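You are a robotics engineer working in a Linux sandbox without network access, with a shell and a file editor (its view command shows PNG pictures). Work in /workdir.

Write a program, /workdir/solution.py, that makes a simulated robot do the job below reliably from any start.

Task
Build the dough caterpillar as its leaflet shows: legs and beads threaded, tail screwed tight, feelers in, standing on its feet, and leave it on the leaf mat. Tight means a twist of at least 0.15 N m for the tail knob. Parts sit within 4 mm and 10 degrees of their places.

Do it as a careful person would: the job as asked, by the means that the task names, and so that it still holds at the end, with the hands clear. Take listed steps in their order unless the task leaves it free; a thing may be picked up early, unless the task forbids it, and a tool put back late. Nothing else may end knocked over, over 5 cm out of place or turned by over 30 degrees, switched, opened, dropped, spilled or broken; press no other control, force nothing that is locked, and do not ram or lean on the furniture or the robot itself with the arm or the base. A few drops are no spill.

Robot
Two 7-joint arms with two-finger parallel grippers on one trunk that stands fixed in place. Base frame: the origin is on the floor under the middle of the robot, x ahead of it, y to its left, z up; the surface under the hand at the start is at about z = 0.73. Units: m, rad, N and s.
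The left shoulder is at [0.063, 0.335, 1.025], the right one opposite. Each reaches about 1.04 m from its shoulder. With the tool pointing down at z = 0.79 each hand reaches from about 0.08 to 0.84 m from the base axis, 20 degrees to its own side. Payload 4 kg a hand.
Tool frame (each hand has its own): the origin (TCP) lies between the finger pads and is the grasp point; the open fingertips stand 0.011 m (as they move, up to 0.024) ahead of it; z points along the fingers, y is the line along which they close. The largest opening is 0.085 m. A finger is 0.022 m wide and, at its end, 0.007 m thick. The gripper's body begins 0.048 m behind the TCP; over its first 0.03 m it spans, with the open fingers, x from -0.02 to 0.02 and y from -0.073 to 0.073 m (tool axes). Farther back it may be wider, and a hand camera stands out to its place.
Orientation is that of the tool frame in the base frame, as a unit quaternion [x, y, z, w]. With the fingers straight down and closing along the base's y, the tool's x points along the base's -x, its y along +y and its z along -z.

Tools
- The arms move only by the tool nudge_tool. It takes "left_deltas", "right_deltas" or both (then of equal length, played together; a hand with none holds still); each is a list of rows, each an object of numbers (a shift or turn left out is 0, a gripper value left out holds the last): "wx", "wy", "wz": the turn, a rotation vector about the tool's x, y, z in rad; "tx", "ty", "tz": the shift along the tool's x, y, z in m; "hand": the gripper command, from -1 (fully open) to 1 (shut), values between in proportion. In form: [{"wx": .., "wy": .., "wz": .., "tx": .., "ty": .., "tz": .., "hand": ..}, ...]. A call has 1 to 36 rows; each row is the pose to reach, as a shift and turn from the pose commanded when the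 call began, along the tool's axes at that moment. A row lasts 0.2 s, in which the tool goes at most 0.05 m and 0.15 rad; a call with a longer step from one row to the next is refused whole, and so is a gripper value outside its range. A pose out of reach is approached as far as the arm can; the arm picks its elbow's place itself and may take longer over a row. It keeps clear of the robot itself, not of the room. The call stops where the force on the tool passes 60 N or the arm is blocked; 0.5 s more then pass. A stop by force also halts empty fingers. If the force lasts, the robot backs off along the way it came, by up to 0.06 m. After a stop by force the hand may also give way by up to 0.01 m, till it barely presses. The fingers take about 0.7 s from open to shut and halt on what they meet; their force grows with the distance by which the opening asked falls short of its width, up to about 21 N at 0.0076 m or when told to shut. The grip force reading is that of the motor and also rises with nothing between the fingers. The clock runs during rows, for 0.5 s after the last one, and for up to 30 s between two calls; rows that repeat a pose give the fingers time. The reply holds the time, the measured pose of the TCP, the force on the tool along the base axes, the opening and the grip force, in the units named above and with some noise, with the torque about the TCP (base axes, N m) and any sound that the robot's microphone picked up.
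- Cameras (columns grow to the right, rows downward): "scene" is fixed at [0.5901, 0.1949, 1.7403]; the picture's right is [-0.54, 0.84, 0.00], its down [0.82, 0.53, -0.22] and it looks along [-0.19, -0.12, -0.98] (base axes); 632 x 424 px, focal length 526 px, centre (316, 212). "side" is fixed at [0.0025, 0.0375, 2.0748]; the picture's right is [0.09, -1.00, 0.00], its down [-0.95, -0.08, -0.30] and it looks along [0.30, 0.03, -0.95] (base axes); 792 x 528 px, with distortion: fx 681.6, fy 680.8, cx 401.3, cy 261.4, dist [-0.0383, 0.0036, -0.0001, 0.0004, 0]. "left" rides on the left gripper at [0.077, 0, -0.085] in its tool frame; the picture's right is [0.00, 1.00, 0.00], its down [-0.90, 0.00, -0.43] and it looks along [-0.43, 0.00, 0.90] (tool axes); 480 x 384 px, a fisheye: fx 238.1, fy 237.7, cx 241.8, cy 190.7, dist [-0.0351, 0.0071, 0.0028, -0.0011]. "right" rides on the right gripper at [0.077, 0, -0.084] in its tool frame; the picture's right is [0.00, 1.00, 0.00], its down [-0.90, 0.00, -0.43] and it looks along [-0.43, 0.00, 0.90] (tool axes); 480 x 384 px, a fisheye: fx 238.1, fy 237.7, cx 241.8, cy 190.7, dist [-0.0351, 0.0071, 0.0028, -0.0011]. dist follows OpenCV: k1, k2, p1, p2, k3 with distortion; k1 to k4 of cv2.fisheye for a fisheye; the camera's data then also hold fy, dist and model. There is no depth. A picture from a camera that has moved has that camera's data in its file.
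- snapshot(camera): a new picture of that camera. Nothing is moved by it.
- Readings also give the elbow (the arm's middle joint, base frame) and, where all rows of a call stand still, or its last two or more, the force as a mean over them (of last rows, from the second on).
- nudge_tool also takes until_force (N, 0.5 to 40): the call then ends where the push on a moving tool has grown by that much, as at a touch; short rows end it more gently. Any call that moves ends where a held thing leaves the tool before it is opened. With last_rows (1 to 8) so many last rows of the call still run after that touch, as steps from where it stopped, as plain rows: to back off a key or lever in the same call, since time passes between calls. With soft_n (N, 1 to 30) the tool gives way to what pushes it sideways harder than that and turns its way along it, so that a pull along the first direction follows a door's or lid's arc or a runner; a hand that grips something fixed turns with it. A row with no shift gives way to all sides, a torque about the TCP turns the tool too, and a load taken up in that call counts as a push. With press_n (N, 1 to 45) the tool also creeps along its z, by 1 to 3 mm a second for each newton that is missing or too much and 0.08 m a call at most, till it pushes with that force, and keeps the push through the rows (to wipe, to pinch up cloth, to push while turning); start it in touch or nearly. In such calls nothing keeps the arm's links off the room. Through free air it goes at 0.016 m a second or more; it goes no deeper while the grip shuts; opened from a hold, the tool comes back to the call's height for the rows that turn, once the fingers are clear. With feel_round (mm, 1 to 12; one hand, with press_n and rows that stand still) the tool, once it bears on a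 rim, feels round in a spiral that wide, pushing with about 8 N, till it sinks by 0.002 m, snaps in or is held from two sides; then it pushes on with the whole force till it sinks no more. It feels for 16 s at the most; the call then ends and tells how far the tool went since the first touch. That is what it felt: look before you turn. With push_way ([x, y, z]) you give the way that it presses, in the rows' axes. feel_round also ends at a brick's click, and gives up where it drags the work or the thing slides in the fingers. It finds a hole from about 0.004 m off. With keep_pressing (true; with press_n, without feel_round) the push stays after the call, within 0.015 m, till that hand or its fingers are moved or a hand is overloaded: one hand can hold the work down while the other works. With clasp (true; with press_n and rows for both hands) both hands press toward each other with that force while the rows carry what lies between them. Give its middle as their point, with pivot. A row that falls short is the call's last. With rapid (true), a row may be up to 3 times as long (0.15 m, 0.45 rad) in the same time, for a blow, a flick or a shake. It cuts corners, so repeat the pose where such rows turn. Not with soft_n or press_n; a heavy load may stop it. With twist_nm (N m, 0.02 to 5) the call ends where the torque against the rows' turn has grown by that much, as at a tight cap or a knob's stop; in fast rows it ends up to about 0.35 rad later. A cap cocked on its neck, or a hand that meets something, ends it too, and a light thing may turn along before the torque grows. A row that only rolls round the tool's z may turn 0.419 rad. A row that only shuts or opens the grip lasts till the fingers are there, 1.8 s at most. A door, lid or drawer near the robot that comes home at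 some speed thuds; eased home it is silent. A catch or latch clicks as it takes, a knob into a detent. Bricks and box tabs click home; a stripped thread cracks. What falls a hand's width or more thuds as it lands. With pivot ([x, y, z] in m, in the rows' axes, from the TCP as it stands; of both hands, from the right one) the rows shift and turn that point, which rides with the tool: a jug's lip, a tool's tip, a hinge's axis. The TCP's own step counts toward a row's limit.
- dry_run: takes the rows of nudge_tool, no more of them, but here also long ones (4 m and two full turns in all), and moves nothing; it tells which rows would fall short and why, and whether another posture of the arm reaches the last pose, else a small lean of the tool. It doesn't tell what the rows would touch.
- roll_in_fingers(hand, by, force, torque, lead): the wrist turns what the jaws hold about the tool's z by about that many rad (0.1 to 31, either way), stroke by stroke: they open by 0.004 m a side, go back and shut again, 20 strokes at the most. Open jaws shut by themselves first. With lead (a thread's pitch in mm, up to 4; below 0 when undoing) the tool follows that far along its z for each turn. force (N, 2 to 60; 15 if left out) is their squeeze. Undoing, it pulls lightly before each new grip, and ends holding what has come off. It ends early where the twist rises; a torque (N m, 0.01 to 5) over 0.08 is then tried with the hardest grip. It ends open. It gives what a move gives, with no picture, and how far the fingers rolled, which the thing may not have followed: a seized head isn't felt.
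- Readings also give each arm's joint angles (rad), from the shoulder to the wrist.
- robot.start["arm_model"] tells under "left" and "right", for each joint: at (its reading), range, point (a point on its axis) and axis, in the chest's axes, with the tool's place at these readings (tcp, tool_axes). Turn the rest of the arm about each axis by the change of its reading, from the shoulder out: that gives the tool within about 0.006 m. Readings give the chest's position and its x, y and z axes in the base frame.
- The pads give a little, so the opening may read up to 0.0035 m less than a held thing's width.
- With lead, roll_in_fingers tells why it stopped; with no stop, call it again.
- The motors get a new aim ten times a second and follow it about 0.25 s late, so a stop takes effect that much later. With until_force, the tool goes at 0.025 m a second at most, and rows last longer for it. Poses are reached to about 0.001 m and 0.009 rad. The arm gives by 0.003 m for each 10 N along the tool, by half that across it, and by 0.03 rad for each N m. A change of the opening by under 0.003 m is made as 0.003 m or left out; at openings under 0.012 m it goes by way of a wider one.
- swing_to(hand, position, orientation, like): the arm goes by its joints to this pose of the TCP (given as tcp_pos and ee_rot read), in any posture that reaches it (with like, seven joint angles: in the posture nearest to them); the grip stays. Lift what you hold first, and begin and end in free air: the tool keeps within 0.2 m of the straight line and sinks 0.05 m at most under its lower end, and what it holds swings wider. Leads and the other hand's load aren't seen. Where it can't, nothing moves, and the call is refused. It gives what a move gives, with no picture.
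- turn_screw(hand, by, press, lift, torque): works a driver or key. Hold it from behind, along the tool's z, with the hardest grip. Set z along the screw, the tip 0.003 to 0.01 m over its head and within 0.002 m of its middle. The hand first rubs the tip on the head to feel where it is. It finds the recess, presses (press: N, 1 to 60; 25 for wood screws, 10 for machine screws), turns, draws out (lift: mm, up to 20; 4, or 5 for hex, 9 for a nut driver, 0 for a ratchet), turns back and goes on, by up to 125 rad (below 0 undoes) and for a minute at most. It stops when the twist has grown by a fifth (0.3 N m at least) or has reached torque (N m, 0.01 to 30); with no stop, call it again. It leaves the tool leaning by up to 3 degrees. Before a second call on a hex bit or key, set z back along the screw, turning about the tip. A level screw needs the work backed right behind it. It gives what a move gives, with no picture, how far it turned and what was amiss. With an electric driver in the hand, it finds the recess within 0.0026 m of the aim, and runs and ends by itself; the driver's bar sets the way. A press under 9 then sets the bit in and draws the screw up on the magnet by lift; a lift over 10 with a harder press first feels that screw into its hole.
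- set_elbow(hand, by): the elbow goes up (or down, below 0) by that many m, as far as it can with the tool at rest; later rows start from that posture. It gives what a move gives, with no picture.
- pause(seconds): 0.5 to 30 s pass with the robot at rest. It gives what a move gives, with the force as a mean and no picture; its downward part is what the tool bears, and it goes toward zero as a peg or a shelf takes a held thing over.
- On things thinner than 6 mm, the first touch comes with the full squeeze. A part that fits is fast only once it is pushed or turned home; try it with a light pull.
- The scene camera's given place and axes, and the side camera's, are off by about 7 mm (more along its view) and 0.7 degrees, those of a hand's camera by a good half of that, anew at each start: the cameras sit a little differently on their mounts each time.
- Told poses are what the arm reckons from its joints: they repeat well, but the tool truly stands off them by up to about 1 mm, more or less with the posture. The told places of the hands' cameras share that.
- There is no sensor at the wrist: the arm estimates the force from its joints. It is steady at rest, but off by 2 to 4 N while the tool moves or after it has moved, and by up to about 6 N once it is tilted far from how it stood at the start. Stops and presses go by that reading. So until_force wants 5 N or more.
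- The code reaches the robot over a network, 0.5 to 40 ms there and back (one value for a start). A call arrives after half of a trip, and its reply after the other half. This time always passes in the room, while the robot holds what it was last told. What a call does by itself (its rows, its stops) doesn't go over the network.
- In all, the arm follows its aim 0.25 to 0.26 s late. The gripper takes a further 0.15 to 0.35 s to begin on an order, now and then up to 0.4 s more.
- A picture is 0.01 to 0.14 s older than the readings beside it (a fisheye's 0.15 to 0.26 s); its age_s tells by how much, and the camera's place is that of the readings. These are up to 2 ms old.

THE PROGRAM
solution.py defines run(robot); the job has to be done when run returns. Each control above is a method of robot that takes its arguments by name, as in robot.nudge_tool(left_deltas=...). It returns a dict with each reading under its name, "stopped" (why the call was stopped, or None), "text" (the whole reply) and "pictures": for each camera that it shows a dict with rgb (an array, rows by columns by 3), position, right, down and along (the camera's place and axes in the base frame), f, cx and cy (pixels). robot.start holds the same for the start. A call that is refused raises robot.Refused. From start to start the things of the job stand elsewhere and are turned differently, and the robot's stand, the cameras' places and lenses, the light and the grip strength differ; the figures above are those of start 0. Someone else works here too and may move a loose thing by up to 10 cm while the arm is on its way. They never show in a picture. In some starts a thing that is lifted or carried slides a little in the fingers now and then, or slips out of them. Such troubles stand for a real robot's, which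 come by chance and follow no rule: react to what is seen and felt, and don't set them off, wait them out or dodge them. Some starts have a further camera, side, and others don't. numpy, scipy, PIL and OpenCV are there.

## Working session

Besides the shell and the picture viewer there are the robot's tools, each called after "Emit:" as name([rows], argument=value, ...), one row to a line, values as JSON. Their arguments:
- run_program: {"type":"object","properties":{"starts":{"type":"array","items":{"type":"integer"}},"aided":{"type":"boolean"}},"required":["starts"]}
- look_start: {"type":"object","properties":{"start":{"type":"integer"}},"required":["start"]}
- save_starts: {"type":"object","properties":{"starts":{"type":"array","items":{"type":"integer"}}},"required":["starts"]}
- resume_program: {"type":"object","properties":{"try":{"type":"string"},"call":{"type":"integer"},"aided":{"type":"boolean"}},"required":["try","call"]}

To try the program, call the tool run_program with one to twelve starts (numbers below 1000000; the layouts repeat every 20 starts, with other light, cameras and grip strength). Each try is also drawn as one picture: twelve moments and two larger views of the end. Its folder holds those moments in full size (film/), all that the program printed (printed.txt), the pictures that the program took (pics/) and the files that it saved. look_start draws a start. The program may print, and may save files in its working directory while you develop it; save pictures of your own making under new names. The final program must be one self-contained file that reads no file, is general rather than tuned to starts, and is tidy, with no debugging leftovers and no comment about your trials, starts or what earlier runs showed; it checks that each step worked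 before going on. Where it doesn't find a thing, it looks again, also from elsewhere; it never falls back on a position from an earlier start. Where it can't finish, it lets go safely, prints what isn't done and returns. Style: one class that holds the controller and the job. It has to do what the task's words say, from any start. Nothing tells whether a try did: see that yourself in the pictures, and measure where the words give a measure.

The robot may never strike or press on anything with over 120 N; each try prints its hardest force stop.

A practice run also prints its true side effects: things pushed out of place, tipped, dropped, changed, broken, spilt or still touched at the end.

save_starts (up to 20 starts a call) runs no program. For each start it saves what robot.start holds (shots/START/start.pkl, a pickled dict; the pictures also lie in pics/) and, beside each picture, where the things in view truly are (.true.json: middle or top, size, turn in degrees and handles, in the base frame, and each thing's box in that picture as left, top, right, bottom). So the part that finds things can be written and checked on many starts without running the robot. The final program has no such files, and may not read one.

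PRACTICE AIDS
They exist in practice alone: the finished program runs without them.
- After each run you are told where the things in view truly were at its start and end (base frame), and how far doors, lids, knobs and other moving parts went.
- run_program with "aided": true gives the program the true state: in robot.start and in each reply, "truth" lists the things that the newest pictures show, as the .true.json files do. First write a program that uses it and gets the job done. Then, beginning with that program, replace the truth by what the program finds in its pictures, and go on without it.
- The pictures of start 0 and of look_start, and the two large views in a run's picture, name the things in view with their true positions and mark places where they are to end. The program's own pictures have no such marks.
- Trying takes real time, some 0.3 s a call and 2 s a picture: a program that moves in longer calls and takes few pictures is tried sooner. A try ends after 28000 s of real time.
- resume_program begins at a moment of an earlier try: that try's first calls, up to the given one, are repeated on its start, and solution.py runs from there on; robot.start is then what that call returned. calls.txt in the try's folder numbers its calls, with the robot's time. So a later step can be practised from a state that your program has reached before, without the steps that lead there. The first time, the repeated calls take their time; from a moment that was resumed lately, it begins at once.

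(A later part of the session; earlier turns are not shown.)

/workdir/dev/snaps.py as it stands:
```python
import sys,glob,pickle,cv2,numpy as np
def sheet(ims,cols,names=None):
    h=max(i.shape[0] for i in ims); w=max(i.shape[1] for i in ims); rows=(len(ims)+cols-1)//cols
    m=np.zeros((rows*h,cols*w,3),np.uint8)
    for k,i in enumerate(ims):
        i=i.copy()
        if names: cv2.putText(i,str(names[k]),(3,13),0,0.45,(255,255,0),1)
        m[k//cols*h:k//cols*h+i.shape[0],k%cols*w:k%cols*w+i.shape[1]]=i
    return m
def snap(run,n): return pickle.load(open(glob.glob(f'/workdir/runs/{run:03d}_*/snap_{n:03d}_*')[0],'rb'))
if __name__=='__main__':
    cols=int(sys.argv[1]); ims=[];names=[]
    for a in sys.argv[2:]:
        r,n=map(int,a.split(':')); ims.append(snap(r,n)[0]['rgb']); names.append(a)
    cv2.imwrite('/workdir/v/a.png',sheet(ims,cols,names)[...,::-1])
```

```bash
cd /workdir && cat src/b_shapes.py
```

```text
# ------------------------------------------------------------------ the parts

# A shape is a list of convex pieces. Each has a mix of red, green and blue that reads higher
# inside its outline than outside. A piece that is `facing` somewhere is a hole in a surface.
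MIX = {"blue": (-1, 0, 1), "orange": (1, 0, -1), "red": (1, -1, 0), "purple": (0, -1.5, 1.5),
       "green": (-1.5, 3, -1.5), "cream": (1, -2, 1), "wood": (2, 0, -2), "dark": (-0.4, -0.5, -0.3)}
# Hue in degrees, saturation and brightness, each from and to, with the table taken for white.
COLOURS = {"blue": (180, 230, 0.45, 1, 0.2, 2), "orange": (18, 55, 0.6, 1, 0.4, 2),
           "red": (-25, 12, 0.52, 1, 0.25, 2), "purple": (240, 300, 0.28, 1, 0.2, 2),
           "brown": (-25, 32, 0.1, 0.6, 0.17, 0.72), "green": (80, 160, 0.09, 1, 0.3, 2)}


def piece(points, colour=None, facing=None):
    mix = None if colour is None else np.array(MIX[colour], float)
    return Record(points=np.asarray(points, float) * MM, mix=mix, facing=facing)


def lathe(profile, sides=36):
    angles = np.arange(sides) * 2 * np.pi / sides
    return np.array([(r * np.cos(a), r * np.sin(a), z) for r, z in profile for a in angles])


def ball(radius, half_length, centre=0.0):
    angles = np.linspace(-1, 1, 13) * np.arcsin(half_length / radius)
    return lathe(zip(radius * np.cos(angles), centre + radius * np.sin(angles)))


def box(xs, ys, zs):
    return np.array([(x, y, z) for x in xs for y in ys for z in zs], float)


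def plate(corners, side=1):
    return np.array([(x, side * y, z) for x, y in corners for z in (-5, 5)], float)


def posed(shape, pose):
    return [Record(points=apply(pose, each.points), mix=each.mix,
                   facing=None if each.facing is None else pose[:3, :3] @ each.facing)
            for each in shape]


def bead(colour):
    bores = [piece(lathe([(7, 18 * end)]), "dark", end * UP) for end in (1, -1)]
    return [piece(ball(22, 18), colour)] + bores


# Each part's z runs along the rod, toward the tail, and its x toward the feet.
HUB = [(-14, 8.5), (-8.8, 14), (4.9, 14), (14, 4)]
SHANK = [(4.9, 14), (25.3, 21.8), (34, 21.8), (34, 11.5), (14, 4), (4.9, 4)]
TOE = [(25.3, 21.8), (27.2, 29), (31.5, 29), (34, 26), (34, 21.8)]
LEG = ([piece(np.r_[plate(HUB), plate(HUB, -1)], "dark")]
       + [piece(plate(corners, side), "dark") for corners in (SHANK, TOE) for side in (1, -1)]
       + [piece(box((-4.8, 4.8), (-4.8, 4.8), [5 * end]), "dark", end * UP) for end in (1, -1)])
KNOB = [piece(lathe([(16, -17), (16, -5), (15.2, -1), (13.5, 3.5), (11.3, 7.5), (8.5, 11.2),
                     (5, 14.7), (1.5, 17)]), "purple")]
STICK = 51.5 * MM                      # from the middle of a feeler's ball to its foot
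FEELER = [piece(ball(7.5, 7.5), "red"), piece(lathe([(3, 0), (3, -49), (2, -51.5)], 16), "wood")]
HEAD_BACK, ROD_TIP = 21 * MM, 244 * MM  # along the rod, from the middle of the head
HOLES = np.array([(-24.2, 12, -2), (-24.2, -12, -2)]) * MM
HOLE_DEPTH = 17 * MM
HEAD = [piece(ball(27, 21), "cream")] + [
    piece([hole + (side * 0.496 * y, y, z) for y, z, _ in lathe([(3.4, 0)], 16)], "dark",
          unit(hole)) for hole, side in zip(HOLES / MM, (1, -1))]
ROD = [piece(box((-4.5, 4.5), (-4.5, 4.5), (21, 224)), "wood"),
       piece(lathe([(3.6, 224), (3.6, 243), (2.8, 244)], 16), "wood")]
MAT = [piece(box((-100, 100), (-200, 200), [0]), "green")]
# The open gripper as its own camera sees it: pad, finger, knuckle, links and palm, in tool axes.
GRIPPER = [piece(np.multiply(corners, (1, side, 1)), "dark") for side in (1, -1) for corners in (
    [(11.4, 48.5, -1.6), (11.3, 48.6, 6.2), (9.9, 41.6, 8.1), (-10.1, 42.3, 9.3), (-9.5, 41.8, -27)],
    [(7.7, 55.2, -25.1), (7.5, 55.3, -1.9), (7.4, 53.4, 3.1)],
    [(11.8, 56.3, -36), (12.9, 54.5, -32.9), (12.6, 52.5, -30.1)],
    [(8.1, 67.3, -35.3), (7.3, 60.9, -32.4)],
    [(12.6, 69.6, -66.7), (12.4, 73.1, -41.3), (12.4, 72.5, -38.7), (12.6, 70.2, -36.5),
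     (13.1, 65.7, -35.9), (11.4, 62.3, -37.6)],
    [(-10.6, 61, -41.5), (-11, 58.2, -65.4)],
    [(17.9, 29.3, -67.7), (17.5, 40, -55.4), (17.5, 31.3, -47.7), (18.1, 20.7, -60)],
    [(8.8, 23.6, -56.4), (9, 20.1, -53.1), (8.9, 16.2, -51.2)],
    [(11.1, 16.3, -49.7), (11, 7.8, -49.7), (10.8, 3.8, -50.7)])]

SHAPES = {"leg": LEG, "knob": KNOB, "feeler": FEELER,
          **{colour: bead(colour) for colour in ("blue", "orange", "red")}}
ORDER = ("leg", "blue", "orange", "leg", "red", "blue", "leg", "orange")
```

```bash
cd /workdir && cat src/c_seeing.py && cat dev/lib.py
```

```text
# ------------------------------------------------------------------ pictures

def make_view(picture, tool, opening, mount):
    """A hand camera's picture, white-balanced on its bright parts, with the camera's true pose."""
    rgb = picture["rgb"].astype(np.float32)
    brightness = rgb.sum(axis=2)
    low, high = np.percentile(brightness, (60, 90))
    white = np.median(rgb[(brightness >= low) & (brightness <= high)], axis=0)
    axes = np.column_stack([picture[axis] for axis in ("right", "down", "along")])
    told = frame(picture["position"], Rotation.from_matrix(axes).as_rotvec())
    return Record(rgb=cv2.GaussianBlur(rgb / np.maximum(white, 1), (0, 0), 0.6), tool=tool,
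                  pose=told @ mount, opening=opening, dist=np.array(picture["dist"]),
                  focal=np.array([picture["f"], picture["fy"]]),
                  centre=np.array([picture["cx"], picture["cy"]]))


def stretch(view, angle):
    return np.polyval(np.r_[view.dist[::-1], 1], angle ** 2)


def project(view, points):
    local = (points - origin(view.pose)) @ view.pose[:3, :3]
    angle = np.arctan2(norm(local[..., :2], axis=-1), local[..., 2])[..., None]
    return unit(local[..., :2]) * angle * stretch(view, angle) * view.focal + view.centre


def sight(view, pixels):
    """The directions, in the base frame, in which those pixels look."""
    offset = (pixels - view.centre) / view.focal
    angle = radius = norm(offset, axis=-1, keepdims=True)
    for _ in range(6):
        angle = radius / stretch(view, angle)
    return np.concatenate([unit(offset) * np.sin(angle), np.cos(angle)], -1) @ view.pose[:3, :3].T


def in_picture(view, pixels, margin=6):
    size = np.array(view.rgb.shape[1::-1])
    return (((pixels > margin) & (pixels < size - margin)).all(axis=-1)
            & (norm(pixels - view.centre, axis=-1) < 0.53 * size[0] - margin))


def sample(view, pixels):
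    pixels = pixels.astype(np.float32)
    return cv2.remap(view.rgb, pixels[..., 0], pixels[..., 1], cv2.INTER_LINEAR)


def coloured(rgb, colour):
    hue, saturation, value = np.moveaxis(cv2.cvtColor(rgb, cv2.COLOR_RGB2HSV), -1, 0)
    first, last, pale, full, dark, bright = COLOURS[colour]
    return (((hue - first) % 360 < last - first) & (saturation > pale) & (saturation <= full)
            & (value > dark) & (value < bright))


def patches(view, colour, z):
    """The patches of a colour, each as the points where its pixels meet the level z."""
    mask = cv2.morphologyEx(coloured(view.rgb, colour).astype(np.uint8), cv2.MORPH_OPEN,
                            np.ones((3, 3), np.uint8))
    count, labels = cv2.connectedComponents(mask)
    eye, found = origin(view.pose), []
    for label in range(1, count):
        pixels = np.argwhere(labels == label)[:, ::-1]
        rays = sight(view, pixels)
        if len(pixels) >= 15 and rays[:, 2].max() < -0.15:
            ranges = (z - eye[2]) / rays[:, 2]
            points = eye + rays * ranges[:, None]
            width = 2 * np.sqrt((ranges ** 2).sum() / view.focal.prod() / np.pi)
            found.append(Record(points=points, middle=points.mean(axis=0), width=width))
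    return found


def fingers(view):
    """Blank pieces for what the hand hides in its own picture."""
    half = view.opening / 2 / MM
    tip = 24 - 13 * (half / 42.5) ** 3
    blocks = [box((-11, 11), (half, half + 8), (tip - 38, tip)),
              box((-8, 8), (half, half + 14), (tip - 45, tip - 6)),
              np.r_[box((-14, 19), (half + 1, half + 30), [tip - 42]),
                    box((-19, 19), (10, 62), [-80])]]
    return posed([piece(block * (1, side, 1)) for block in blocks for side in (1, -1)], view.tool)


def outline(view, shape, spacing=2.5):
    """Points along the outline of a posed shape: in space, in the picture, normal and mix."""
    eye = origin(view.pose)
    shape = [each for each in shape if each.facing is None
             or each.facing @ unit(eye - each.points.mean(axis=0)) > 0.35]
    ahead = unit(sum(unit(each.points.mean(axis=0) - eye) for each in shape if each.mix is not None))
    across = unit(np.cross(ahead, view.pose[:3, 1]))
    axes = np.column_stack([across, np.cross(ahead, across), ahead])
    hulls, rims = [], []
    for each in shape:
        local = (each.points - eye) @ axes
        flat = local[:, :2] / np.maximum(local[:, 2:], 0.1 * norm(local, axis=1, keepdims=True))
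        order = cv2.convexHull(flat.astype(np.float32), returnPoints=False)[:, 0]
        order = np.r_[order, order[0]]
        outward = unit(np.diff(flat[order], axis=0)[:, ::-1] * (1, -1))
        if each.facing is None:
            hulls.append((each, outward, (outward * flat[order[1:]]).sum(axis=1)))
        if each.mix is not None:
            rims.append((each, each.points[order], outward))
    found = []
    for each, corners, outward in rims:
        angles = norm(np.diff(unit(corners - eye), axis=0), axis=1)
        lengths = np.r_[0, np.cumsum(angles)] * view.focal[0]
        marks = np.arange(spacing / 2, lengths[-1], spacing)
        side = np.searchsorted(lengths, marks) - 1
        share = (marks - lengths[side]) / np.diff(lengths)[side]
        ranges = norm(corners - eye, axis=1)
        share = share * ranges[side] / (share * ranges[side] + (1 - share) * ranges[side + 1])
        points = corners[side] + (corners[side + 1] - corners[side]) * share[:, None]
        local = (points - eye) @ axes
        beyond = local[:, :2] / local[:, 2:] + outward[side] * 1.5 / view.focal[0]
        pixels = project(view, points)
        keep = in_picture(view, pixels)
        for other, normals, limits in hulls:
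            if other is not each and (each.facing is None or other.mix is None):
                keep &= (beyond @ normals.T > limits).any(axis=1)
        along = unit(project(view, points + unit(np.diff(corners, axis=0))[side] * 1e-5) - pixels)
        found.append(np.c_[points, pixels, along[:, ::-1] * (1, -1),
                           np.tile(each.mix, (len(points), 1))][keep])
    return np.split(np.concatenate(found), (3, 5, 7), axis=1)


def edges(view, pixels, normals, mixes, reach):
    """How far along each normal the picture's edge lies, and how much that finding counts."""
    steps = np.arange(-reach - 1.5, reach + 1.6, 0.5)
    colours = sample(view, pixels[:, None] + normals[:, None] * steps[:, None])
    profile = (colours * mixes[:, None]).sum(axis=2)
    fall, steps = profile[:, :-4] - profile[:, 4:], steps[2:-2]
    left, middle, right = fall[:, :-2], fall[:, 1:-1], fall[:, 2:]
    peaks = np.where((middle >= left) & (middle >= right), middle, 0)
    best = np.argmax(peaks / (1 + (steps[1:-1] / reach) ** 2), axis=1)
    left, middle, right, peak = (row[np.arange(len(best)), best]
                                 for row in (left, middle, right, peaks))
    offsets = steps[1:-1][best] + 0.25 * (right - left) / np.maximum(2 * middle - left - right, 1e-6)
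    return np.where(peak > 0, offsets, 0), np.clip((peak - 0.04) / 0.08, 0, 1)


def fit(views, shape, guess, slack, reaches=(8, 5, 3, 2, 2), axes=np.eye(3), hidden=fingers):
    """The pose near a guess at which a shape's outline lies on the edges in the pictures.

    slack is the uncertainty of the guess along and about the axes, in mm and degrees. Returns
    the pose and the share of the outline that the pictures bear out.
    """
    scale = np.r_[np.multiply(slack, np.repeat((MM, DEG), 3)), 0.4]
    change, pose, score = np.zeros(7), guess, 0.0
    blanks = [hidden(view) for view in views]
    for reach in reaches:
        slopes, gaps, weights = [], [], []
        for view, blank in zip(views, blanks):
            points, pixels, normals, mixes = outline(view, posed(shape, pose) + blank)
            if len(points):
                offsets, counts = edges(view, pixels, normals, mixes, reach)
                pull = ((project(view, points + axes.T[:, None] * 1e-5) - pixels) * normals).sum(2)
                twist = np.cross((points - origin(pose)) @ axes, pull.T)
                slopes.append(np.c_[pull.T / 1e-5, twist / 1e-5, np.ones(len(points))] * scale)
                gaps.append(offsets - change[6] * scale[6])
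                weights.append(counts)
        if sum(map(len, gaps)) < 12:
            return guess, 0.0
        slopes, gaps, weights = (np.concatenate(rows) for rows in (slopes, gaps, weights))
        step = np.zeros(7)
        for tolerance in (reach, reach / 2, reach / 4, reach / 4):
            trust = weights / (1 + ((gaps - slopes @ step) / tolerance) ** 2) ** 2
            step = np.linalg.solve(slopes.T * trust @ slopes + np.eye(7),
                                   slopes.T * trust @ gaps - change)
        change += step
        score = np.mean(weights * np.exp(-(gaps - slopes @ step) ** 2))
        shift, turn = (change * scale)[:6].reshape(2, 3) @ axes.T
        pose = placed(frame(turn=turn) @ guess, origin(guess) + shift)
    return pose, score


def find_mount(view):
    """How the camera truly sits against its told pose, from the open gripper's outline."""
    shape = posed(GRIPPER, inv(view.pose) @ view.tool)
    seen, score = fit([view], shape, view.pose, (3, 3, 6, 0.4, 0.4, 0.4),
                      (16, 12, 8, 5, 3, 2, 2, 2), view.pose[:3, :3], lambda _: [])
    return inv(seen) @ view.pose, score
import sys,glob,pickle,json,os,time
sys.path.insert(0,'/workdir/dev')
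src=''.join(open(f).read() for f in sorted(glob.glob('/workdir/src/[a-y]_*.py')))
open('/workdir/job.py','w').write(src)
sys.path.insert(0,'/workdir')
from job import *
import job
from snaps import sheet,snap
np.set_printoptions(precision=4,suppress=True,linewidth=200)
def tool_of(rd,h): return frame(rd[h+'_tcp_pos'],Rotation.from_quat(rd[h+'_ee_rot']).as_rotvec())
def start_view(s,h,mount=np.eye(4)):
    st=pickle.load(open(f'/workdir/shots/{s}/start.pkl','rb'))
    v=make_view(st['pictures'][h],tool_of(st,h),st[h+'_gripper_width'],mount); v.raw=st['pictures'][h]['rgb']
    return v,json.load(open(f'/workdir/shots/{s}/pics/000_{h}.true.json'))['things']
def snap_view(run,n,mounts=None):
    f=glob.glob(f'/workdir/runs/{run:03d}_*/snap_{n:03d}_*')[0]; h='left' if '_left_' in f else 'right'
    p,rd,tr=pickle.load(open(f,'rb'))
    v=make_view(p,tool_of(rd,h),rd[h+'_gripper_width'],mounts[h] if mounts else np.eye(4)); v.raw=p['rgb']; v.hand=h; v.tag=os.path.basename(f)[5:-4]
    return v,tr
def colour_at(v,C):
    px=project(v,np.array([C+[.016*np.cos(a),.016*np.sin(a),.012] for a in range(6)]))
    c=sample(v,px[None]); return max(('blue','orange','red'),key=lambda k:coloured(c,k).sum())
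def true_pose(t):
    C=np.array(t.get('centre',t.get('top'))); a=t['yaw']*DEG; n=t['name']
    if n=='leaf mat': return upright(C,a+np.pi/2)
    if n=='leg piece': return upright(C-0.01*toward(a),a)
    if n=='caterpillar head': return upright([*C[:2],0.753],a)
    if n=='feeler': return upright(C+0.0215*UP,a)
    return upright(C,a)
def true_shape(v,t):
    n=t['name']
    if n=='dough bead': return SHAPES[colour_at(v,np.array(t['centre']))]
    return {'leaf mat':MAT,'leg piece':LEG,'caterpillar head':HEAD+ROD,'feeler':FEELER,'tail knob':KNOB}.get(n)
def draw(v,shape,zoom=4,hidden=None,crop=True,size=None,reach=2,gamma=0.8):
    pts,px,nm,mx=outline(v,shape+(hidden or fingers)(v))
    im=(255*(v.raw/255.)**gamma).astype('u1')
    if not len(px): return im
    off,w=edges(v,px,nm,mx,reach)
    lo=np.maximum(px.min(0)-12,0).astype(int) if crop else np.array([0,0]); hi=(px.max(0)+12).astype(int) if crop else np.array([480,384])
    im=im[lo[1]:hi[1],lo[0]:hi[0]]
    if size: zoom=size/max(im.shape[:2])
    im=cv2.resize(im,None,fx=zoom,fy=zoom,interpolation=cv2.INTER_CUBIC)
    for p,o,k in zip(px,off,w):
        q=((p-lo+0.5)*zoom-0.5); cv2.circle(im,tuple(np.round(q*8).astype(int)),9,(0,255,0) if k>.5 and abs(o)<1 else (255,0,255),-1,cv2.LINE_AA,3)
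    return im
def show(ims,cols=4,names=None,out='/workdir/v/a.png'): cv2.imwrite(out,sheet(ims,cols,names)[...,::-1])
def six(F): return np.r_[origin(F)/MM,turn_of(F)/DEG].round(2)
```

```bash
cd /workdir && cat dev/k2.py dev/st0.py dev/base3.py dev/snaps.py
```

```text
import numpy as np, cv2, time, pickle
from types import SimpleNamespace as Record
from scipy.spatial.transform import Rotation
DEG=np.pi/180
UP=np.array([0,0,1.]); DOWN=np.diag([-1.,1,-1])
def rot(v):
    v=np.asarray(v,float)
    return Rotation.from_rotvec(v.reshape(-1,3)).as_matrix().reshape(v.shape[:-1]+(3,3))
def rotvec(R):
    return Rotation.from_matrix(R.reshape(-1,3,3)).as_rotvec().reshape(R.shape[:-2]+(3,))
def yawed(a): return rot(np.asarray(a)[...,None]*UP)
def wrap(a): return (a+np.pi)%(2*np.pi)-np.pi
def along(a): return np.array([np.cos(a),np.sin(a),0.])
def aim(heading,lean=0.): return yawed(heading)@rot([0,-lean,0])@DOWN
def heading_of(R): return np.arctan2(-R[...,0,1],R[...,1,1])
def T(R): return np.swapaxes(R,-1,-2)
def between(p0,R0,p1,R1,turn,s):
    """pose at share s"""
    rest=rotvec(T(R0)@yawed(-turn)@R1)
    return p0+(p1-p0)*s, yawed(turn*s)@R0@rot(rest*s)
def arm_model(start,h):
    m=start['arm_model'][h]; o=np.array(start['chest position']); ax=np.array(m['axis'])
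    return Record(at=np.array(m['at']),limits=np.array(m['range']),points=np.array(m['point'])+o,axes=ax/np.linalg.norm(ax,axis=1)[:,None],tcp=np.array(m['tcp'])+o,R=Rotation.from_matrix(np.array(m['tool_axes']).T).as_matrix())
def forward(arm,q):
    turns=rot((q-arm.at)[...,None]*arm.axes)
    R=np.broadcast_to(np.eye(3),q.shape[:-1]+(3,3)); t=np.zeros(q.shape[:-1]+(3,)); P=[];A=[]
    for i in range(7):
        p=R@arm.points[i]+t; P.append(p); A.append(R@arm.axes[i])
        R=R@turns[...,i,:,:]; t=p-R@arm.points[i]
    return R@arm.tcp+t,R@arm.R,np.stack(P,-2),np.stack(A,-2)
def follow(arm,q,p1,R1,turn,steps=24):
    p0,R0,_,_=forward(arm,q); strain=np.zeros(len(q))
    for k in list(range(1,steps+1))+[steps]:
        p,R=between(p0,R0,p1,R1,turn,k/steps)
        x,Q,P,A=forward(arm,q)
        e=np.concatenate([p-x,rotvec(R@T(Q))],-1)
        J=np.concatenate([np.cross(A,x[:,None]-P),A],-1)
        q=q+(J@np.linalg.solve(T(J)@J+1e-4*np.eye(6),e[...,None]))[...,0]
        room=np.minimum(q-arm.limits[:,0],arm.limits[:,1]-q)
        s=np.maximum(0,1-room/np.array([.4,.3,.4,.25,.4,.25,.45])).max(1)
        s=np.maximum(s,(0.6-q[:,3])/0.4); s=np.maximum(s,0.6*(1-abs(q[:,5])/0.35))
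        s=np.maximum(s,(P[:,3:,1].max(1)-0.41)/0.04)
        strain=np.maximum(strain,s)
    miss=np.linalg.norm(forward(arm,q)[0]-p1,axis=-1)
    return q,strain+miss/0.01
def best_turn(arm,q,p1,R1):
    n=len(q); short=wrap(heading_of(R1)-heading_of(forward(arm,q)[1]))
    turn=np.r_[short,short-np.where(short>0,2,-2)*np.pi]
    two=lambda a:np.concatenate([a,a])
    q2,s=follow(arm,two(q),two(p1),two(R1),turn)
    k=np.arange(n)+n*(s[n:]+0.05*abs(turn[n:])+0.2<s[:n]+0.05*abs(turn[:n]))
    return turn[k],q2[k],s[k]
ST={'arm_model': {'left': {'at': [0.53564, 0.40579, 1.04667, 1.54933, -0.355, 1.39085, -2.60211], 'range': [[-3.05433, 3.05433], [-2.19911, 2.19911], [-3.05433, 3.05433], [0.03491, 2.53073], [-3.05433, 3.05433], [-2.04204, 2.04204], [-3.05433, 3.05433]], 'point': [[0.06, 0.33, -0.1284], [0.0627, 0.3346, 0.0], [0.1374, 0.2977, 0.1933], [0.2116, 0.25, 0.3844], [0.3903, 0.35, 0.3452], [0.4798, 0.4034, 0.3264], [0.4801, 0.4033, 0.1589]], 'axis': [[0.0, 0.0, -1.0], [0.5104, 0.8599, 0.0], [0.3395, -0.2015, 0.9188], [-0.4287, 0.8363, 0.3418], [0.8444, 0.5054, -0.1777], [-0.5136, 0.858, -0.0002], [0.0012, 0.0004, -1.0]], 'slides': [False, False, False, False, False, False, False], 'tcp': [0.4803, 0.4034, 0.0169], 'tool_axes': [[-1.0, 0.0001, -0.0012], [0.0001, 1.0, 0.0004], [0.0012, 0.0004, -1.0]]}, 'right': {'at': [0.78784, 0.37472, -0.01623, 1.49592, 0.0082, 1.27165, 2.33769], 'range': [[-3.05433, 3.05433], [-2.19911, 2.19911], [-3.05433, 3.05433], [0.03491, 2.53073], [-3.05433, 3.05433], [-2.04204, 2.04204], [-3.05433, 3.05433]], 'point': [[0.06, -0.33, -0.1284], [0.0638, -0.3338, 0.0], [0.1227, -0.2837, 0.1958], [0.1724, -0.2247, 0.3916], [0.3059, -0.0768, 0.3301], [0.3759, -0.0037, 0.2988], [0.3759, -0.0039, 0.1313]], 'axis': [[0.0, 0.0, 1.0], [-0.7088, 0.7054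, 0.0], [-0.2582, -0.2594, -0.9306], [-0.7193, 0.6946, 0.0059], [-0.6624, -0.6885, 0.2954], [-0.721, 0.6929, -0.0018], [-0.0007, 0.0019, 1.0]], 'slides': [False, False, False, False, False, False, False], 'tcp': [0.376, -0.0042, -0.0107], 'tool_axes': [[-1.0, -0.0014, -0.0007], [-0.0014, 1.0, -0.0019], [0.0007, -0.0019, -1.0]]}}, 'chest position': [-0.0001, -0.0, 1.0247]}
HANDS=('left','right')
def extra(r): return [l for l in r['text'].split('\n') if not l.startswith(('left_','right_','chest','t:')) and 'joints allow' not in l]
np.set_printoptions(precision=4,suppress=True,linewidth=200)
class Ctl:
    def __init__(s, robot):
        s.r=robot; s.last=robot.start; s.n=0
        if 'left_tcp_pos' not in s.last: s.last=robot.pause(seconds=0.5)
        s.arms={h:arm_model(robot.start if 'arm_model' in robot.start else ST,h) for h in HANDS}
    def pose(s,h): return np.array(s.last[h+'_tcp_pos']), Rotation.from_quat(s.last[h+'_ee_rot']).as_matrix()
    def q(s,h): return np.array([s.last[h+'_joint angles']])
    def call(s,name,**k):
        r=getattr(s.r,name)(**k)
        if 'left_tcp_pos' in r: s.last=r
        return r
    def rows(s,h,poses):
        p0,R0=s.pose(h)
        return [dict(zip(('tx','ty','tz','wx','wy','wz'),map(float,np.r_[R0.T@(p-p0),rotvec(R0.T@R)]))) for p,R in poses]
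    def move(s,h,*poses,speed=0.2,spin=0.6,quiet=False,**k):
        p,R=s.pose(h); q=s.q(h); ps=[]; st=[]
        for p1,R1 in poses:
            p1=np.array(p1,float); R1=R if R1 is None else R1
            turn,q,strain=best_turn(s.arms[h],q,p1[None],R1[None]); turn=turn[0]; st.append(round(float(strain[0]),2))
            ang=abs(turn)+np.linalg.norm(rotvec(R.T@yawed(-turn)@R1))
            n=max(1,int(np.ceil(max(np.linalg.norm(p1-p)/speed,ang/spin)/0.2)))
            ps+=[between(p,R,p1,R1,turn,i/n) for i in range(1,n+1)]
            p,R=p1,R1
        while ps:
            R0=s.pose(h)[1]; m=1
            while m<min(36,len(ps)) and np.linalg.norm(rotvec(R0.T@ps[m][1]))<2.6: m+=1
            c,ps=ps[:m],ps[m:]
            r=s.call('nudge_tool',**{h+'_deltas':s.rows(h,c)},**k)
            if r['stopped']: print('STOP',s.pose(h)[0],r[h+'_contact_force'],extra(r)); return r['stopped']
            if 'press_n' not in k and 'soft_n' not in k and np.linalg.norm(s.pose(h)[0]-c[-1][0])>0.008: print('SHORT',extra(r),r[h+'_joint angles']); raise RuntimeError('short')
        x,Q=s.pose(h)
        if not quiet: print(h,'to',p,'err',np.round((x-p)*1000,1),np.round(rotvec(Q@R.T)/DEG,2),'strain',st,'dq',np.round(s.q(h)[0]-q[0],2),'F',r[h+'_contact_force'],extra(r))
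    def exact(s,h,p,R,**k):
        st=s.move(h,(p,R),**k)
        if not st and np.linalg.norm(s.pose(h)[0]-p)>0.0004: s.move(h,(p,R),**k)
        return st
    def hand(s,h,w):
        r=s.call('nudge_tool',**{h+'_deltas':[{'hand':float(np.clip(1-2*w/0.085,-1,1))}]})
        print(h,'grip',w,'->',r[h+'_gripper_width'],r[h+'_finger_force'],extra(r)); return r
    def snap(s,cam,tag=''):
        r=s.call('snapshot',camera=cam); p=r['pictures'][cam]
        pickle.dump((p,{k:v for k,v in s.last.items() if k!='pictures'},r.get('truth')),open(f'snap_{s.n:03d}_{cam}_{tag}.pkl','wb')); s.n+=1
        s.truth=r.get('truth'); return p
    def still(s,h,tag=''):
        s.call('pause',seconds=0.5); return s.snap(h,tag)
    def near(s,xy,r=0.08):
        return [(t['name'][:6],t['centre'],t['yaw'],t['tilt']) for t in s.truth if 'tilt' in t and np.hypot(*(np.array(t['centre'][:2])-xy[:2]))<r]
    def thing(s,name,xy):
        return min([t for t in s.truth if t['name']==name],key=lambda t:np.hypot(*(np.array(t['centre'][:2])-xy[:2])))
    def up(s,h):
        r=s.call('set_elbow',hand=h,by=0.3); print(h,'elbow',r[h+'_elbow'],r[h+'_joint angles'],extra(r))
PARK={'left':np.array([0.40,0.30,1.05]),'right':np.array([0.40,-0.28,1.05])}
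import sys,glob,pickle,cv2,numpy as np
def sheet(ims,cols,names=None):
    h=max(i.shape[0] for i in ims); w=max(i.shape[1] for i in ims); rows=(len(ims)+cols-1)//cols
    m=np.zeros((rows*h,cols*w,3),np.uint8)
    for k,i in enumerate(ims):
        i=i.copy()
        if names: cv2.putText(i,str(names[k]),(3,13),0,0.45,(255,255,0),1)
        m[k//cols*h:k//cols*h+i.shape[0],k%cols*w:k%cols*w+i.shape[1]]=i
    return m
def snap(run,n): return pickle.load(open(glob.glob(f'/workdir/runs/{run:03d}_*/snap_{n:03d}_*')[0],'rb'))
if __name__=='__main__':
    cols=int(sys.argv[1]); ims=[];names=[]
    for a in sys.argv[2:]:
        r,n=map(int,a.split(':')); ims.append(snap(r,n)[0]['rgb']); names.append(a)
    cv2.imwrite('/workdir/v/a.png',sheet(ims,cols,names)[...,::-1])
```

```bash
cd /workdir && for f in 8 10 12 13 15; do echo "#### ex$f"; cat dev/ex$f.py; done
```

```text
#### ex8
def run(robot):
    c=Ctl(robot); A=lambda h,l=0:aim(h*DEG,l*DEG); u=lambda a:along(a*DEG)
    c.up('left'); c.up('right')
    c.move('right',(PARK['right'],A(-180))); c.up('right')
    c.move('left',(PARK['left'],A(-180))); c.up('left')
    c.still('left','park'); c.still('right','park')
    # head to the work spot
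    hd=np.array([0.524,-0.005,0]); S=np.array([0.50,0.0,0])
    c.hand('left',0.04)
    c.move('left',(hd+[-0.08,0.02,1.03],A(-186))); c.still('left','headnear')
    c.exact('left',hd+1.03*UP,A(-186)); c.still('left','headover')
    c.move('left',(hd+0.972*UP,None),speed=0.05); c.still('left','headpre'); c.hand('left',0); c.still('left','headgrip'); print(c.near(hd))
    c.move('left',(hd+0.976*UP,None),(S+0.976*UP,A(-180)),speed=0.03,spin=0.2)
    c.exact('left',S+0.9725*UP,A(-180),speed=0.01); c.hand('left',0.04)
    c.move('left',(S+1.03*UP,None),speed=0.05); c.still('left','headset'); print(c.near(S))
    c.move('left',(PARK['left'],A(-180)))
    def thread(h,P,head,t,head2,off,w,wg,zrest,half,leg):
        while True:
            R=A(head,t); R2=A(head2,t); o=yawed(head*DEG)@off; o2=yawed(head2*DEG)@off
            c.move(h,(P+o+0.14*UP,R)); c.hand(h,w+0.02); c.still(h,'high'); c.exact(h,P+o+0.04*UP,R); c.still(h,'above')
            tt=c.thing('leg piece' if leg else 'dough bead',P); print('   is',tt['centre'],tt['yaw'],tt['tilt'])
            c.exact(h,P+o,R,speed=0.05); c.still(h,'pre'); c.hand(h,wg)
            st=c.move(h,(P+o+0.05*UP,R),speed=0.1); c.still(h,'held'); print('   held',c.near(P,0.03))
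            th=c.thing('caterpillar head',S); hd=np.array([*th['centre'][:2],0])
            d=-u(head2) if t else (P-hd)*[1,1,0]/np.hypot(*(P-hd)[:2])
            if not st: st=c.move(h,(hd+0.11*d+0.80*UP+o2,R2),(hd+0.10*d+0.93*UP+o2,R2),(hd+0.05*d+(1.005+half)*UP+o2,R2),speed=0.15)
            if not st: c.still(h,'beside'); st=c.exact(h,hd+(1.003+half)*UP+o2,R2,speed=0.05)
            if not st: break
            c.move(h,([0.40,c.pose(h)[0][1],1.08],None)); c.still(h); c.still('scene'); print(c.truth)
            t_=c.thing('leg piece' if leg else 'dough bead',c.pose(h)[0]); print('again',t_)
            raise RuntimeError
        c.still(h,'over'); print('   over',c.near(hd,0.03))
        if leg:
            tt=c.thing('leg piece',hd); e=hd-(np.array(tt['centre'])-0.01*u(tt['yaw'])); e[2]=0; print('leg error',e); hd=hd+e
            c.exact(h,hd+(1.003+half)*UP+o2,R2)
        for dx,dy in [(0,0),(1,0),(-1,0),(0,1),(0,-1),(1,1),(-1,1),(1,-1),(-1,-1),(2,0),(-2,0)]:
            d=np.array([dx,dy,0])*0.001
            c.exact(h,hd+d+(1.000+half)*UP+o2,R2,quiet=True); f0=c.last[h+'_contact_force'][2]
            c.move(h,(hd+d+(0.992+half)*UP+o2,R2),speed=0.01)
            if c.last[h+'_contact_force'][2]-f0<5: break
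        zend=max(zrest+0.002,0.952-off[2] if t==0 else 0)
        c.move(h,(hd+d+0.965*UP+o2,R2),speed=0.02,until_force=7); c.still(h,'on'); print('   on',c.near(hd,0.03))
        if zend<0.965: c.move(h,(hd+d+zend*UP+o2,R2),speed=0.025,until_force=7)
        c.still(h,'low'); print('   low',c.near(hd,0.03))
        c.hand(h,w+0.015)
        p=c.pose(h)[0]
        if t: c.move(h,(p-0.075*u(head2)+0.01*UP,None),(p-0.075*u(head2)+0.06*UP,None),speed=0.1)
        else: c.move(h,(np.r_[p[:2],1.04],None),(np.r_[p[:2],1.04]+[-0.12,0.05 if h=='left' else -0.05,0],None),speed=0.1)
        c.still(h,'after'); print('   after',c.near(hd,0.03))
    def off_t(t,z): return -A(0,t)[:,2]*z
    legT=np.array([-0.006-0.006,0,0.0243+0.001-0.005])
    thread('right',np.array([0.357,0.102,0.735])-0.01*u(-11),-11,40,0,legT,0.028,0,0.779,0.005,True)
    thread('right',np.array([0.356,-0.029,0.748]),-20,40,-10,off_t(40,0.012),0.044,0.038,0.802,0.018,False)
    thread('right',np.array([0.504,-0.218,0.748]),-45,40,-10,off_t(40,0.012),0.044,0.038,0.838,0.018,False)
    thread('right',np.array([0.337,-0.226,0.735])-0.01*u(-5),-185,0,-180,np.array([0.0075,0,0.0195]),0.028,0,0.861,0.005,True)
    thread('right',np.array([0.379,-0.119,0.748]),-130,0,-130,off_t(0,0.012),0.044,0.038,0.884,0.018,False)
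    c.move('right',(PARK['right'],A(-180)))
    thread('left',np.array([0.315,0.179,0.748]),120,0,120,off_t(0,0.012),0.044,0.038,0.920,0.018,False)
    thread('left',np.array([0.366,0.314,0.735])-0.01*u(188),188,0,0,np.array([-0.0075,0,0.0195]),0.028,0,0.943,0.005,True)
    thread('left',np.array([0.44,0.284,0.748]),120,0,120,off_t(0,0.012),0.044,0.038,0.966,0.018,False)
#### ex10
def run(robot):
    c=Ctl(robot); A=lambda h,l=0:aim(h*DEG,l*DEG); u=lambda a:along(a*DEG)
    h='right'; hd=np.array([0.501,0,0])
    K=np.array([0.619,-0.203,0.76]); R=A(-120)
    c.move(h,(K,R),speed=0.05); c.still(h,'knobpre'); c.hand(h,0); c.move(h,(K+0.05*UP,R),speed=0.1); c.still(h,'knobheld'); print(c.near(K))
    c.move(h,([0.52,-0.13,0.81],R),speed=0.1)
    L=A(0,50); G=hd+0.755*UP-0.008*L[:,2]
    c.hand('left',0.085)
    c.move('left',([0.36,0.12,0.95],A(90)),([0.36,0.08,0.93],A(0)),(G-0.08*u(0)+0.08*UP,L)); c.still('left','side')
    c.move('left',(G-0.06*u(0)+0.01*UP,L),speed=0.1); c.still('left','headnear')
    c.move('left',(G,L),speed=0.04,until_force=7); c.still('left','headpre'); c.hand('left',0); c.still('left','headheld'); print(c.near(hd,0.005))
    c.move(h,([0.51,-0.1,0.95],R),([0.503,-0.05,1.035],R),speed=0.1); c.still(h,'beside')
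    t=c.thing('caterpillar head',hd); print(t); assert t['tilt']<3; hd=hd+2*(np.array([*t['centre'][:2],0])-hd)*(t['tilt']>0)
    c.move(h,(hd+1.033*UP,R),speed=0.05); c.still(h,'over'); print(c.thing('tail knob',hd))
    c.move(h,(hd+1.015*UP,R),speed=0.01,until_force=5); c.still(h,'on'); print(c.thing('tail knob',hd),c.thing('caterpillar head',hd))
    for i in range(6):
        r=c.call('roll_in_fingers',hand=h,by=20,force=15,torque=0.2,lead=1.25); print(r['right_tcp_pos'],r['right_contact_force'],r['right_wrist_torque'],r['right_gripper_width'],extra(r)); c.still(h,'rolled'); print(c.thing('tail knob',hd),c.thing('caterpillar head',hd))
        if i>=3: break
    c.snap('scene')
#### ex12
def run(robot):
    c=Ctl(robot); A=lambda h,l=0:aim(h*DEG,l*DEG); u=lambda a:along(a*DEG)
    h='right'; hd=np.array([0.501,0,0])
    def rep(r,tag): print(tag,r['t'],r['right_tcp_pos'],'F',r['right_contact_force'],'T',r['right_wrist_torque'],'L',r['left_contact_force'],r['left_wrist_torque'],r['right_gripper_width'],'J7',r['right_joint angles'][6],extra(r))
    def roll(a,step=0.4,tz=0,**k):
        n=int(np.ceil(abs(a)/step)); r=c.call('nudge_tool',right_deltas=[dict(wz=a*i/n,tz=tz*i/n) for i in range(1,n+1)],**k); rep(r,f'roll {a:.2f}'); return r
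    def look(): c.snap(h,'k'); k=c.thing('tail knob',hd); t=c.thing('caterpillar head',hd); print('      knob',k['centre'],k['yaw'],k['tilt'],'head',t['centre'],t['yaw'],t['tilt']); return k['yaw']
    c.hand(h,0.04); roll(-2.5); c.hand(h,0)
    for i in range(5):
        roll(4.9,tz=0.001); look(); c.hand(h,0.04); roll(-4.9); c.hand(h,0)
    y=look(); still=0
    for k in range(2):
        for i in range(12):
            roll(0.4,step=0.2,tz=0.00008); y2=look(); still+=abs(wrap((y2-y)*DEG))<0.1; y=y2
            if still>=3: break
        c.hand(h,0.04); rep(c.last,'open')
        if still>=3: break
        roll(-4.8); c.hand(h,0)
#### ex13
def run(robot):
    c=Ctl(robot); A=lambda h,l=0:aim(h*DEG,l*DEG); u=lambda a:along(a*DEG)
    h='right'; hd=np.array([0.501,0,0])
    def rep(r,tag): print(tag,r['t'],r['right_tcp_pos'],'F',r['right_contact_force'],'T',r['right_wrist_torque'],'L',r['left_contact_force'],r['left_wrist_torque'],r['right_gripper_width'],'J7',r['right_joint angles'][6],extra(r))
    def look(cam=h): c.snap(cam,'k'); k=c.thing('tail knob',hd); t=c.thing('caterpillar head',hd); print('      knob',k['centre'],k['yaw'],k['tilt'],'head',t['centre'],t['yaw'],t['tilt'],t['foot_top_z']); return k['yaw']
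    p=c.pose(h)[0]; L=c.pose('left'); c.move('left',(L[0]+[-0.07,0,0.02],None),(L[0]+[-0.1,0,0.15],None),([0.34,0.15,0.98],A(30)),([0.36,0.3,1.0],A(-180)),speed=0.15,spin=0.7); look()
    S=np.array([0.48,0.10,1.0135])
    c.move(h,(p+0.004*UP,None),speed=0.02); rep(c.call('pause',seconds=0.5),'lifted'); look()
    c.move(h,(S+0.004*UP,A(-90)),speed=0.04,spin=0.5); look()
    def pose(th):
        hh=0.021*np.cos(th)+0.017*np.sin(th) if th<39*DEG else max(0.027,0.034*np.sin(th)-0.021*np.cos(th))
        P=np.array([S[0],S[1]-0.022*th-0.2435*np.sin(th),0.732+hh+0.2435*np.cos(th)])
        R=A(-90,-min(th/DEG,45)); return P-0.017*R[:,2],R
    for a,b in((0,20),(20,45),(45,60),(60,75),(75,90)):
        st=c.move(h,*[pose(t*DEG) for t in np.linspace(a,b,6)],speed=0.08,spin=0.3); rep(c.last,f'tilt {b}'); look()
        if st: return
    c.snap('scene')
    p=c.pose(h)[0]; c.move(h,(p+[0.0,0.07,0],None),speed=0.04); look()
    c.move('left',([0.48,0.14,0.88],A(-180))); c.still('left','top'); c.snap('side')
#### ex15
def run(robot):
    c=Ctl(robot); A=lambda h,l=0:aim(h*DEG,l*DEG)
    h='left'
    def rep(tag):
        r=c.call('pause',seconds=0.5); c.snap(h,tag.split()[0])
        f=c.thing('feeler',c.pose(h)[0]); t=c.thing('caterpillar head',np.array([.5,0])); 
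        print(tag,r['left_tcp_pos'],'F',r['left_mean force'],'R',r['right_mean force'],r['left_gripper_width'],'feeler',f['centre'],f['tilt'],f['foot_top_z'],'head',t['centre'],t['foot_top_z'],extra(r))
    for k,(xy,hole) in enumerate([((0.571,0.314),(0.462,0.1355)),((0.559,0.361),(0.485,0.1362))]):
        c.hand(h,0.035)
        R=A(-180+14+90) if k==0 else A(-180+14+90)
        c.move(h,([*xy,0.88],R)); rep('hover')
        c.move(h,([*xy,0.83],R)); rep('pre')
        c.exact(h,np.array([*xy,0.80]),R,speed=0.05); c.hand(h,0); rep('grip')
        c.move(h,([*xy,0.83],R),speed=0.03); rep('lift')
        c.move(h,([*xy,0.88],R),([*hole,0.88],A(-180))); rep('over')
        c.exact(h,np.array([*hole,0.862]),A(-180),speed=0.05); rep('near')
        offs=[(0,0)] if k==0 else [(0,0.003),(0,0.002),(0,0.001),(0,0)]
        for o in offs:
            p=np.array([hole[0]+o[0],hole[1]+o[1],0.860])
            c.exact(h,p,A(-180),speed=0.03)
            st=c.move(h,(p-0.012*UP,None),speed=0.01,until_force=5); rep(f'probe {o}')
            if not st: break
        for i in range(8):
            p=c.pose(h)[0]
            st=c.move(h,(p-0.003*UP,None),speed=0.01,until_force=12); rep(f'push {i}')
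            if abs(c.last['left_mean force'][2])>15: break
        c.hand(h,0.035); p=c.pose(h)[0]; c.move(h,(p+0.05*UP,None),speed=0.05); rep('after')
    c.snap('scene')
```

View /workdir/start0/pics/000_scene.png

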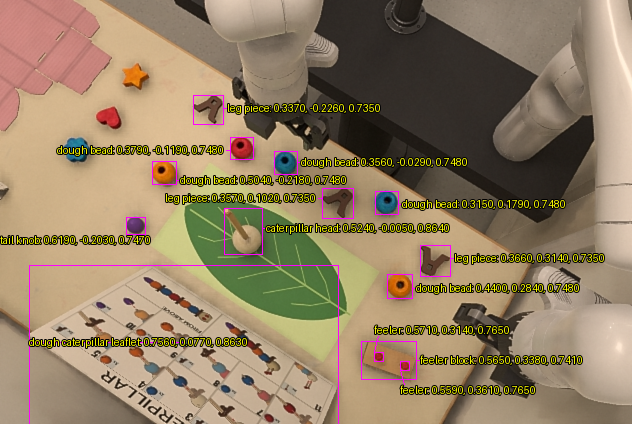

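```bash
cd /workdir && ls runs runs/009_start0 | head -130 | tr '\n' ' ' && python3 dev/snaps.py 3 9:0 9:1 9:2 9:7 9:9 9:11
```

```text
runs: 002_start0 003_start0 004_start0 005_start0 006_start0 007_start0 008_start0 009_start0 010_start0 011_start0 012_start0 013_start0 014_start0 015_start0 016_start0 017_start0 018_start0  runs/009_start0: calls.txt film film.png pics printed.txt snap_000_left_park.pkl snap_001_right_park.pkl snap_002_left_headnear.pkl snap_003_left_headover.pkl snap_004_left_headpre.pkl snap_005_left_headgrip.pkl snap_006_left_headset.pkl snap_007_right_high.pkl snap_008_right_above.pkl snap_009_right_pre.pkl snap_010_right_held.pkl snap_011_right_beside.pkl snap_012_right_over.pkl snap_013_right_on.pkl snap_014_right_low.pkl snap_015_right_after.pkl snap_016_right_high.pkl snap_017_right_above.pkl snap_018_right_pre.pkl snap_019_right_held.pkl snap_020_right_beside.pkl snap_021_right_over.pkl snap_022_right_on.pkl snap_023_right_low.pkl snap_024_right_after.pkl snap_025_right_high.pkl snap_026_right_above.pkl snap_027_right_pre.pkl snap_028_right_held.pkl snap_029_right_beside.pkl snap_030_right_over.pkl snap_031_right_on.pkl snap_032_right_low.pkl snap_033_right_after.pkl snap_034_right_high.pkl snap_035_right_above.pkl snap_036_right_pre.pkl snap_037_right_held.pkl snap_038_right_beside.pkl snap_039_right_over.pkl snap_040_right_on.pkl snap_041_right_low.pkl snap_042_right_after.pkl snap_043_right_high.pkl snap_044_right_above.pkl snap_045_right_pre.pkl snap_046_right_held.pkl snap_047_right_beside.pkl snap_048_right_over.pkl snap_049_right_on.pkl snap_050_right_low.pkl snap_051_right_after.pkl snap_052_left_high.pkl snap_053_left_above.pkl snap_054_left_pre.pkl snap_055_left_held.pkl snap_056_left_beside.pkl snap_057_left_over.pkl snap_058_left_on.pkl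 snap_059_left_low.pkl snap_060_left_after.pkl snap_061_left_high.pkl snap_062_left_above.pkl snap_063_left_pre.pkl snap_064_left_held.pkl snap_065_left_beside.pkl snap_066_left_over.pkl snap_067_left_on.pkl snap_068_left_low.pkl snap_069_left_after.pkl snap_070_left_high.pkl snap_071_left_above.pkl snap_072_left_pre.pkl snap_073_left_held.pkl snap_074_left_beside.pkl snap_075_left_over.pkl snap_076_left_on.pkl snap_077_left_low.pkl snap_078_left_after.pkl solution.py 
```

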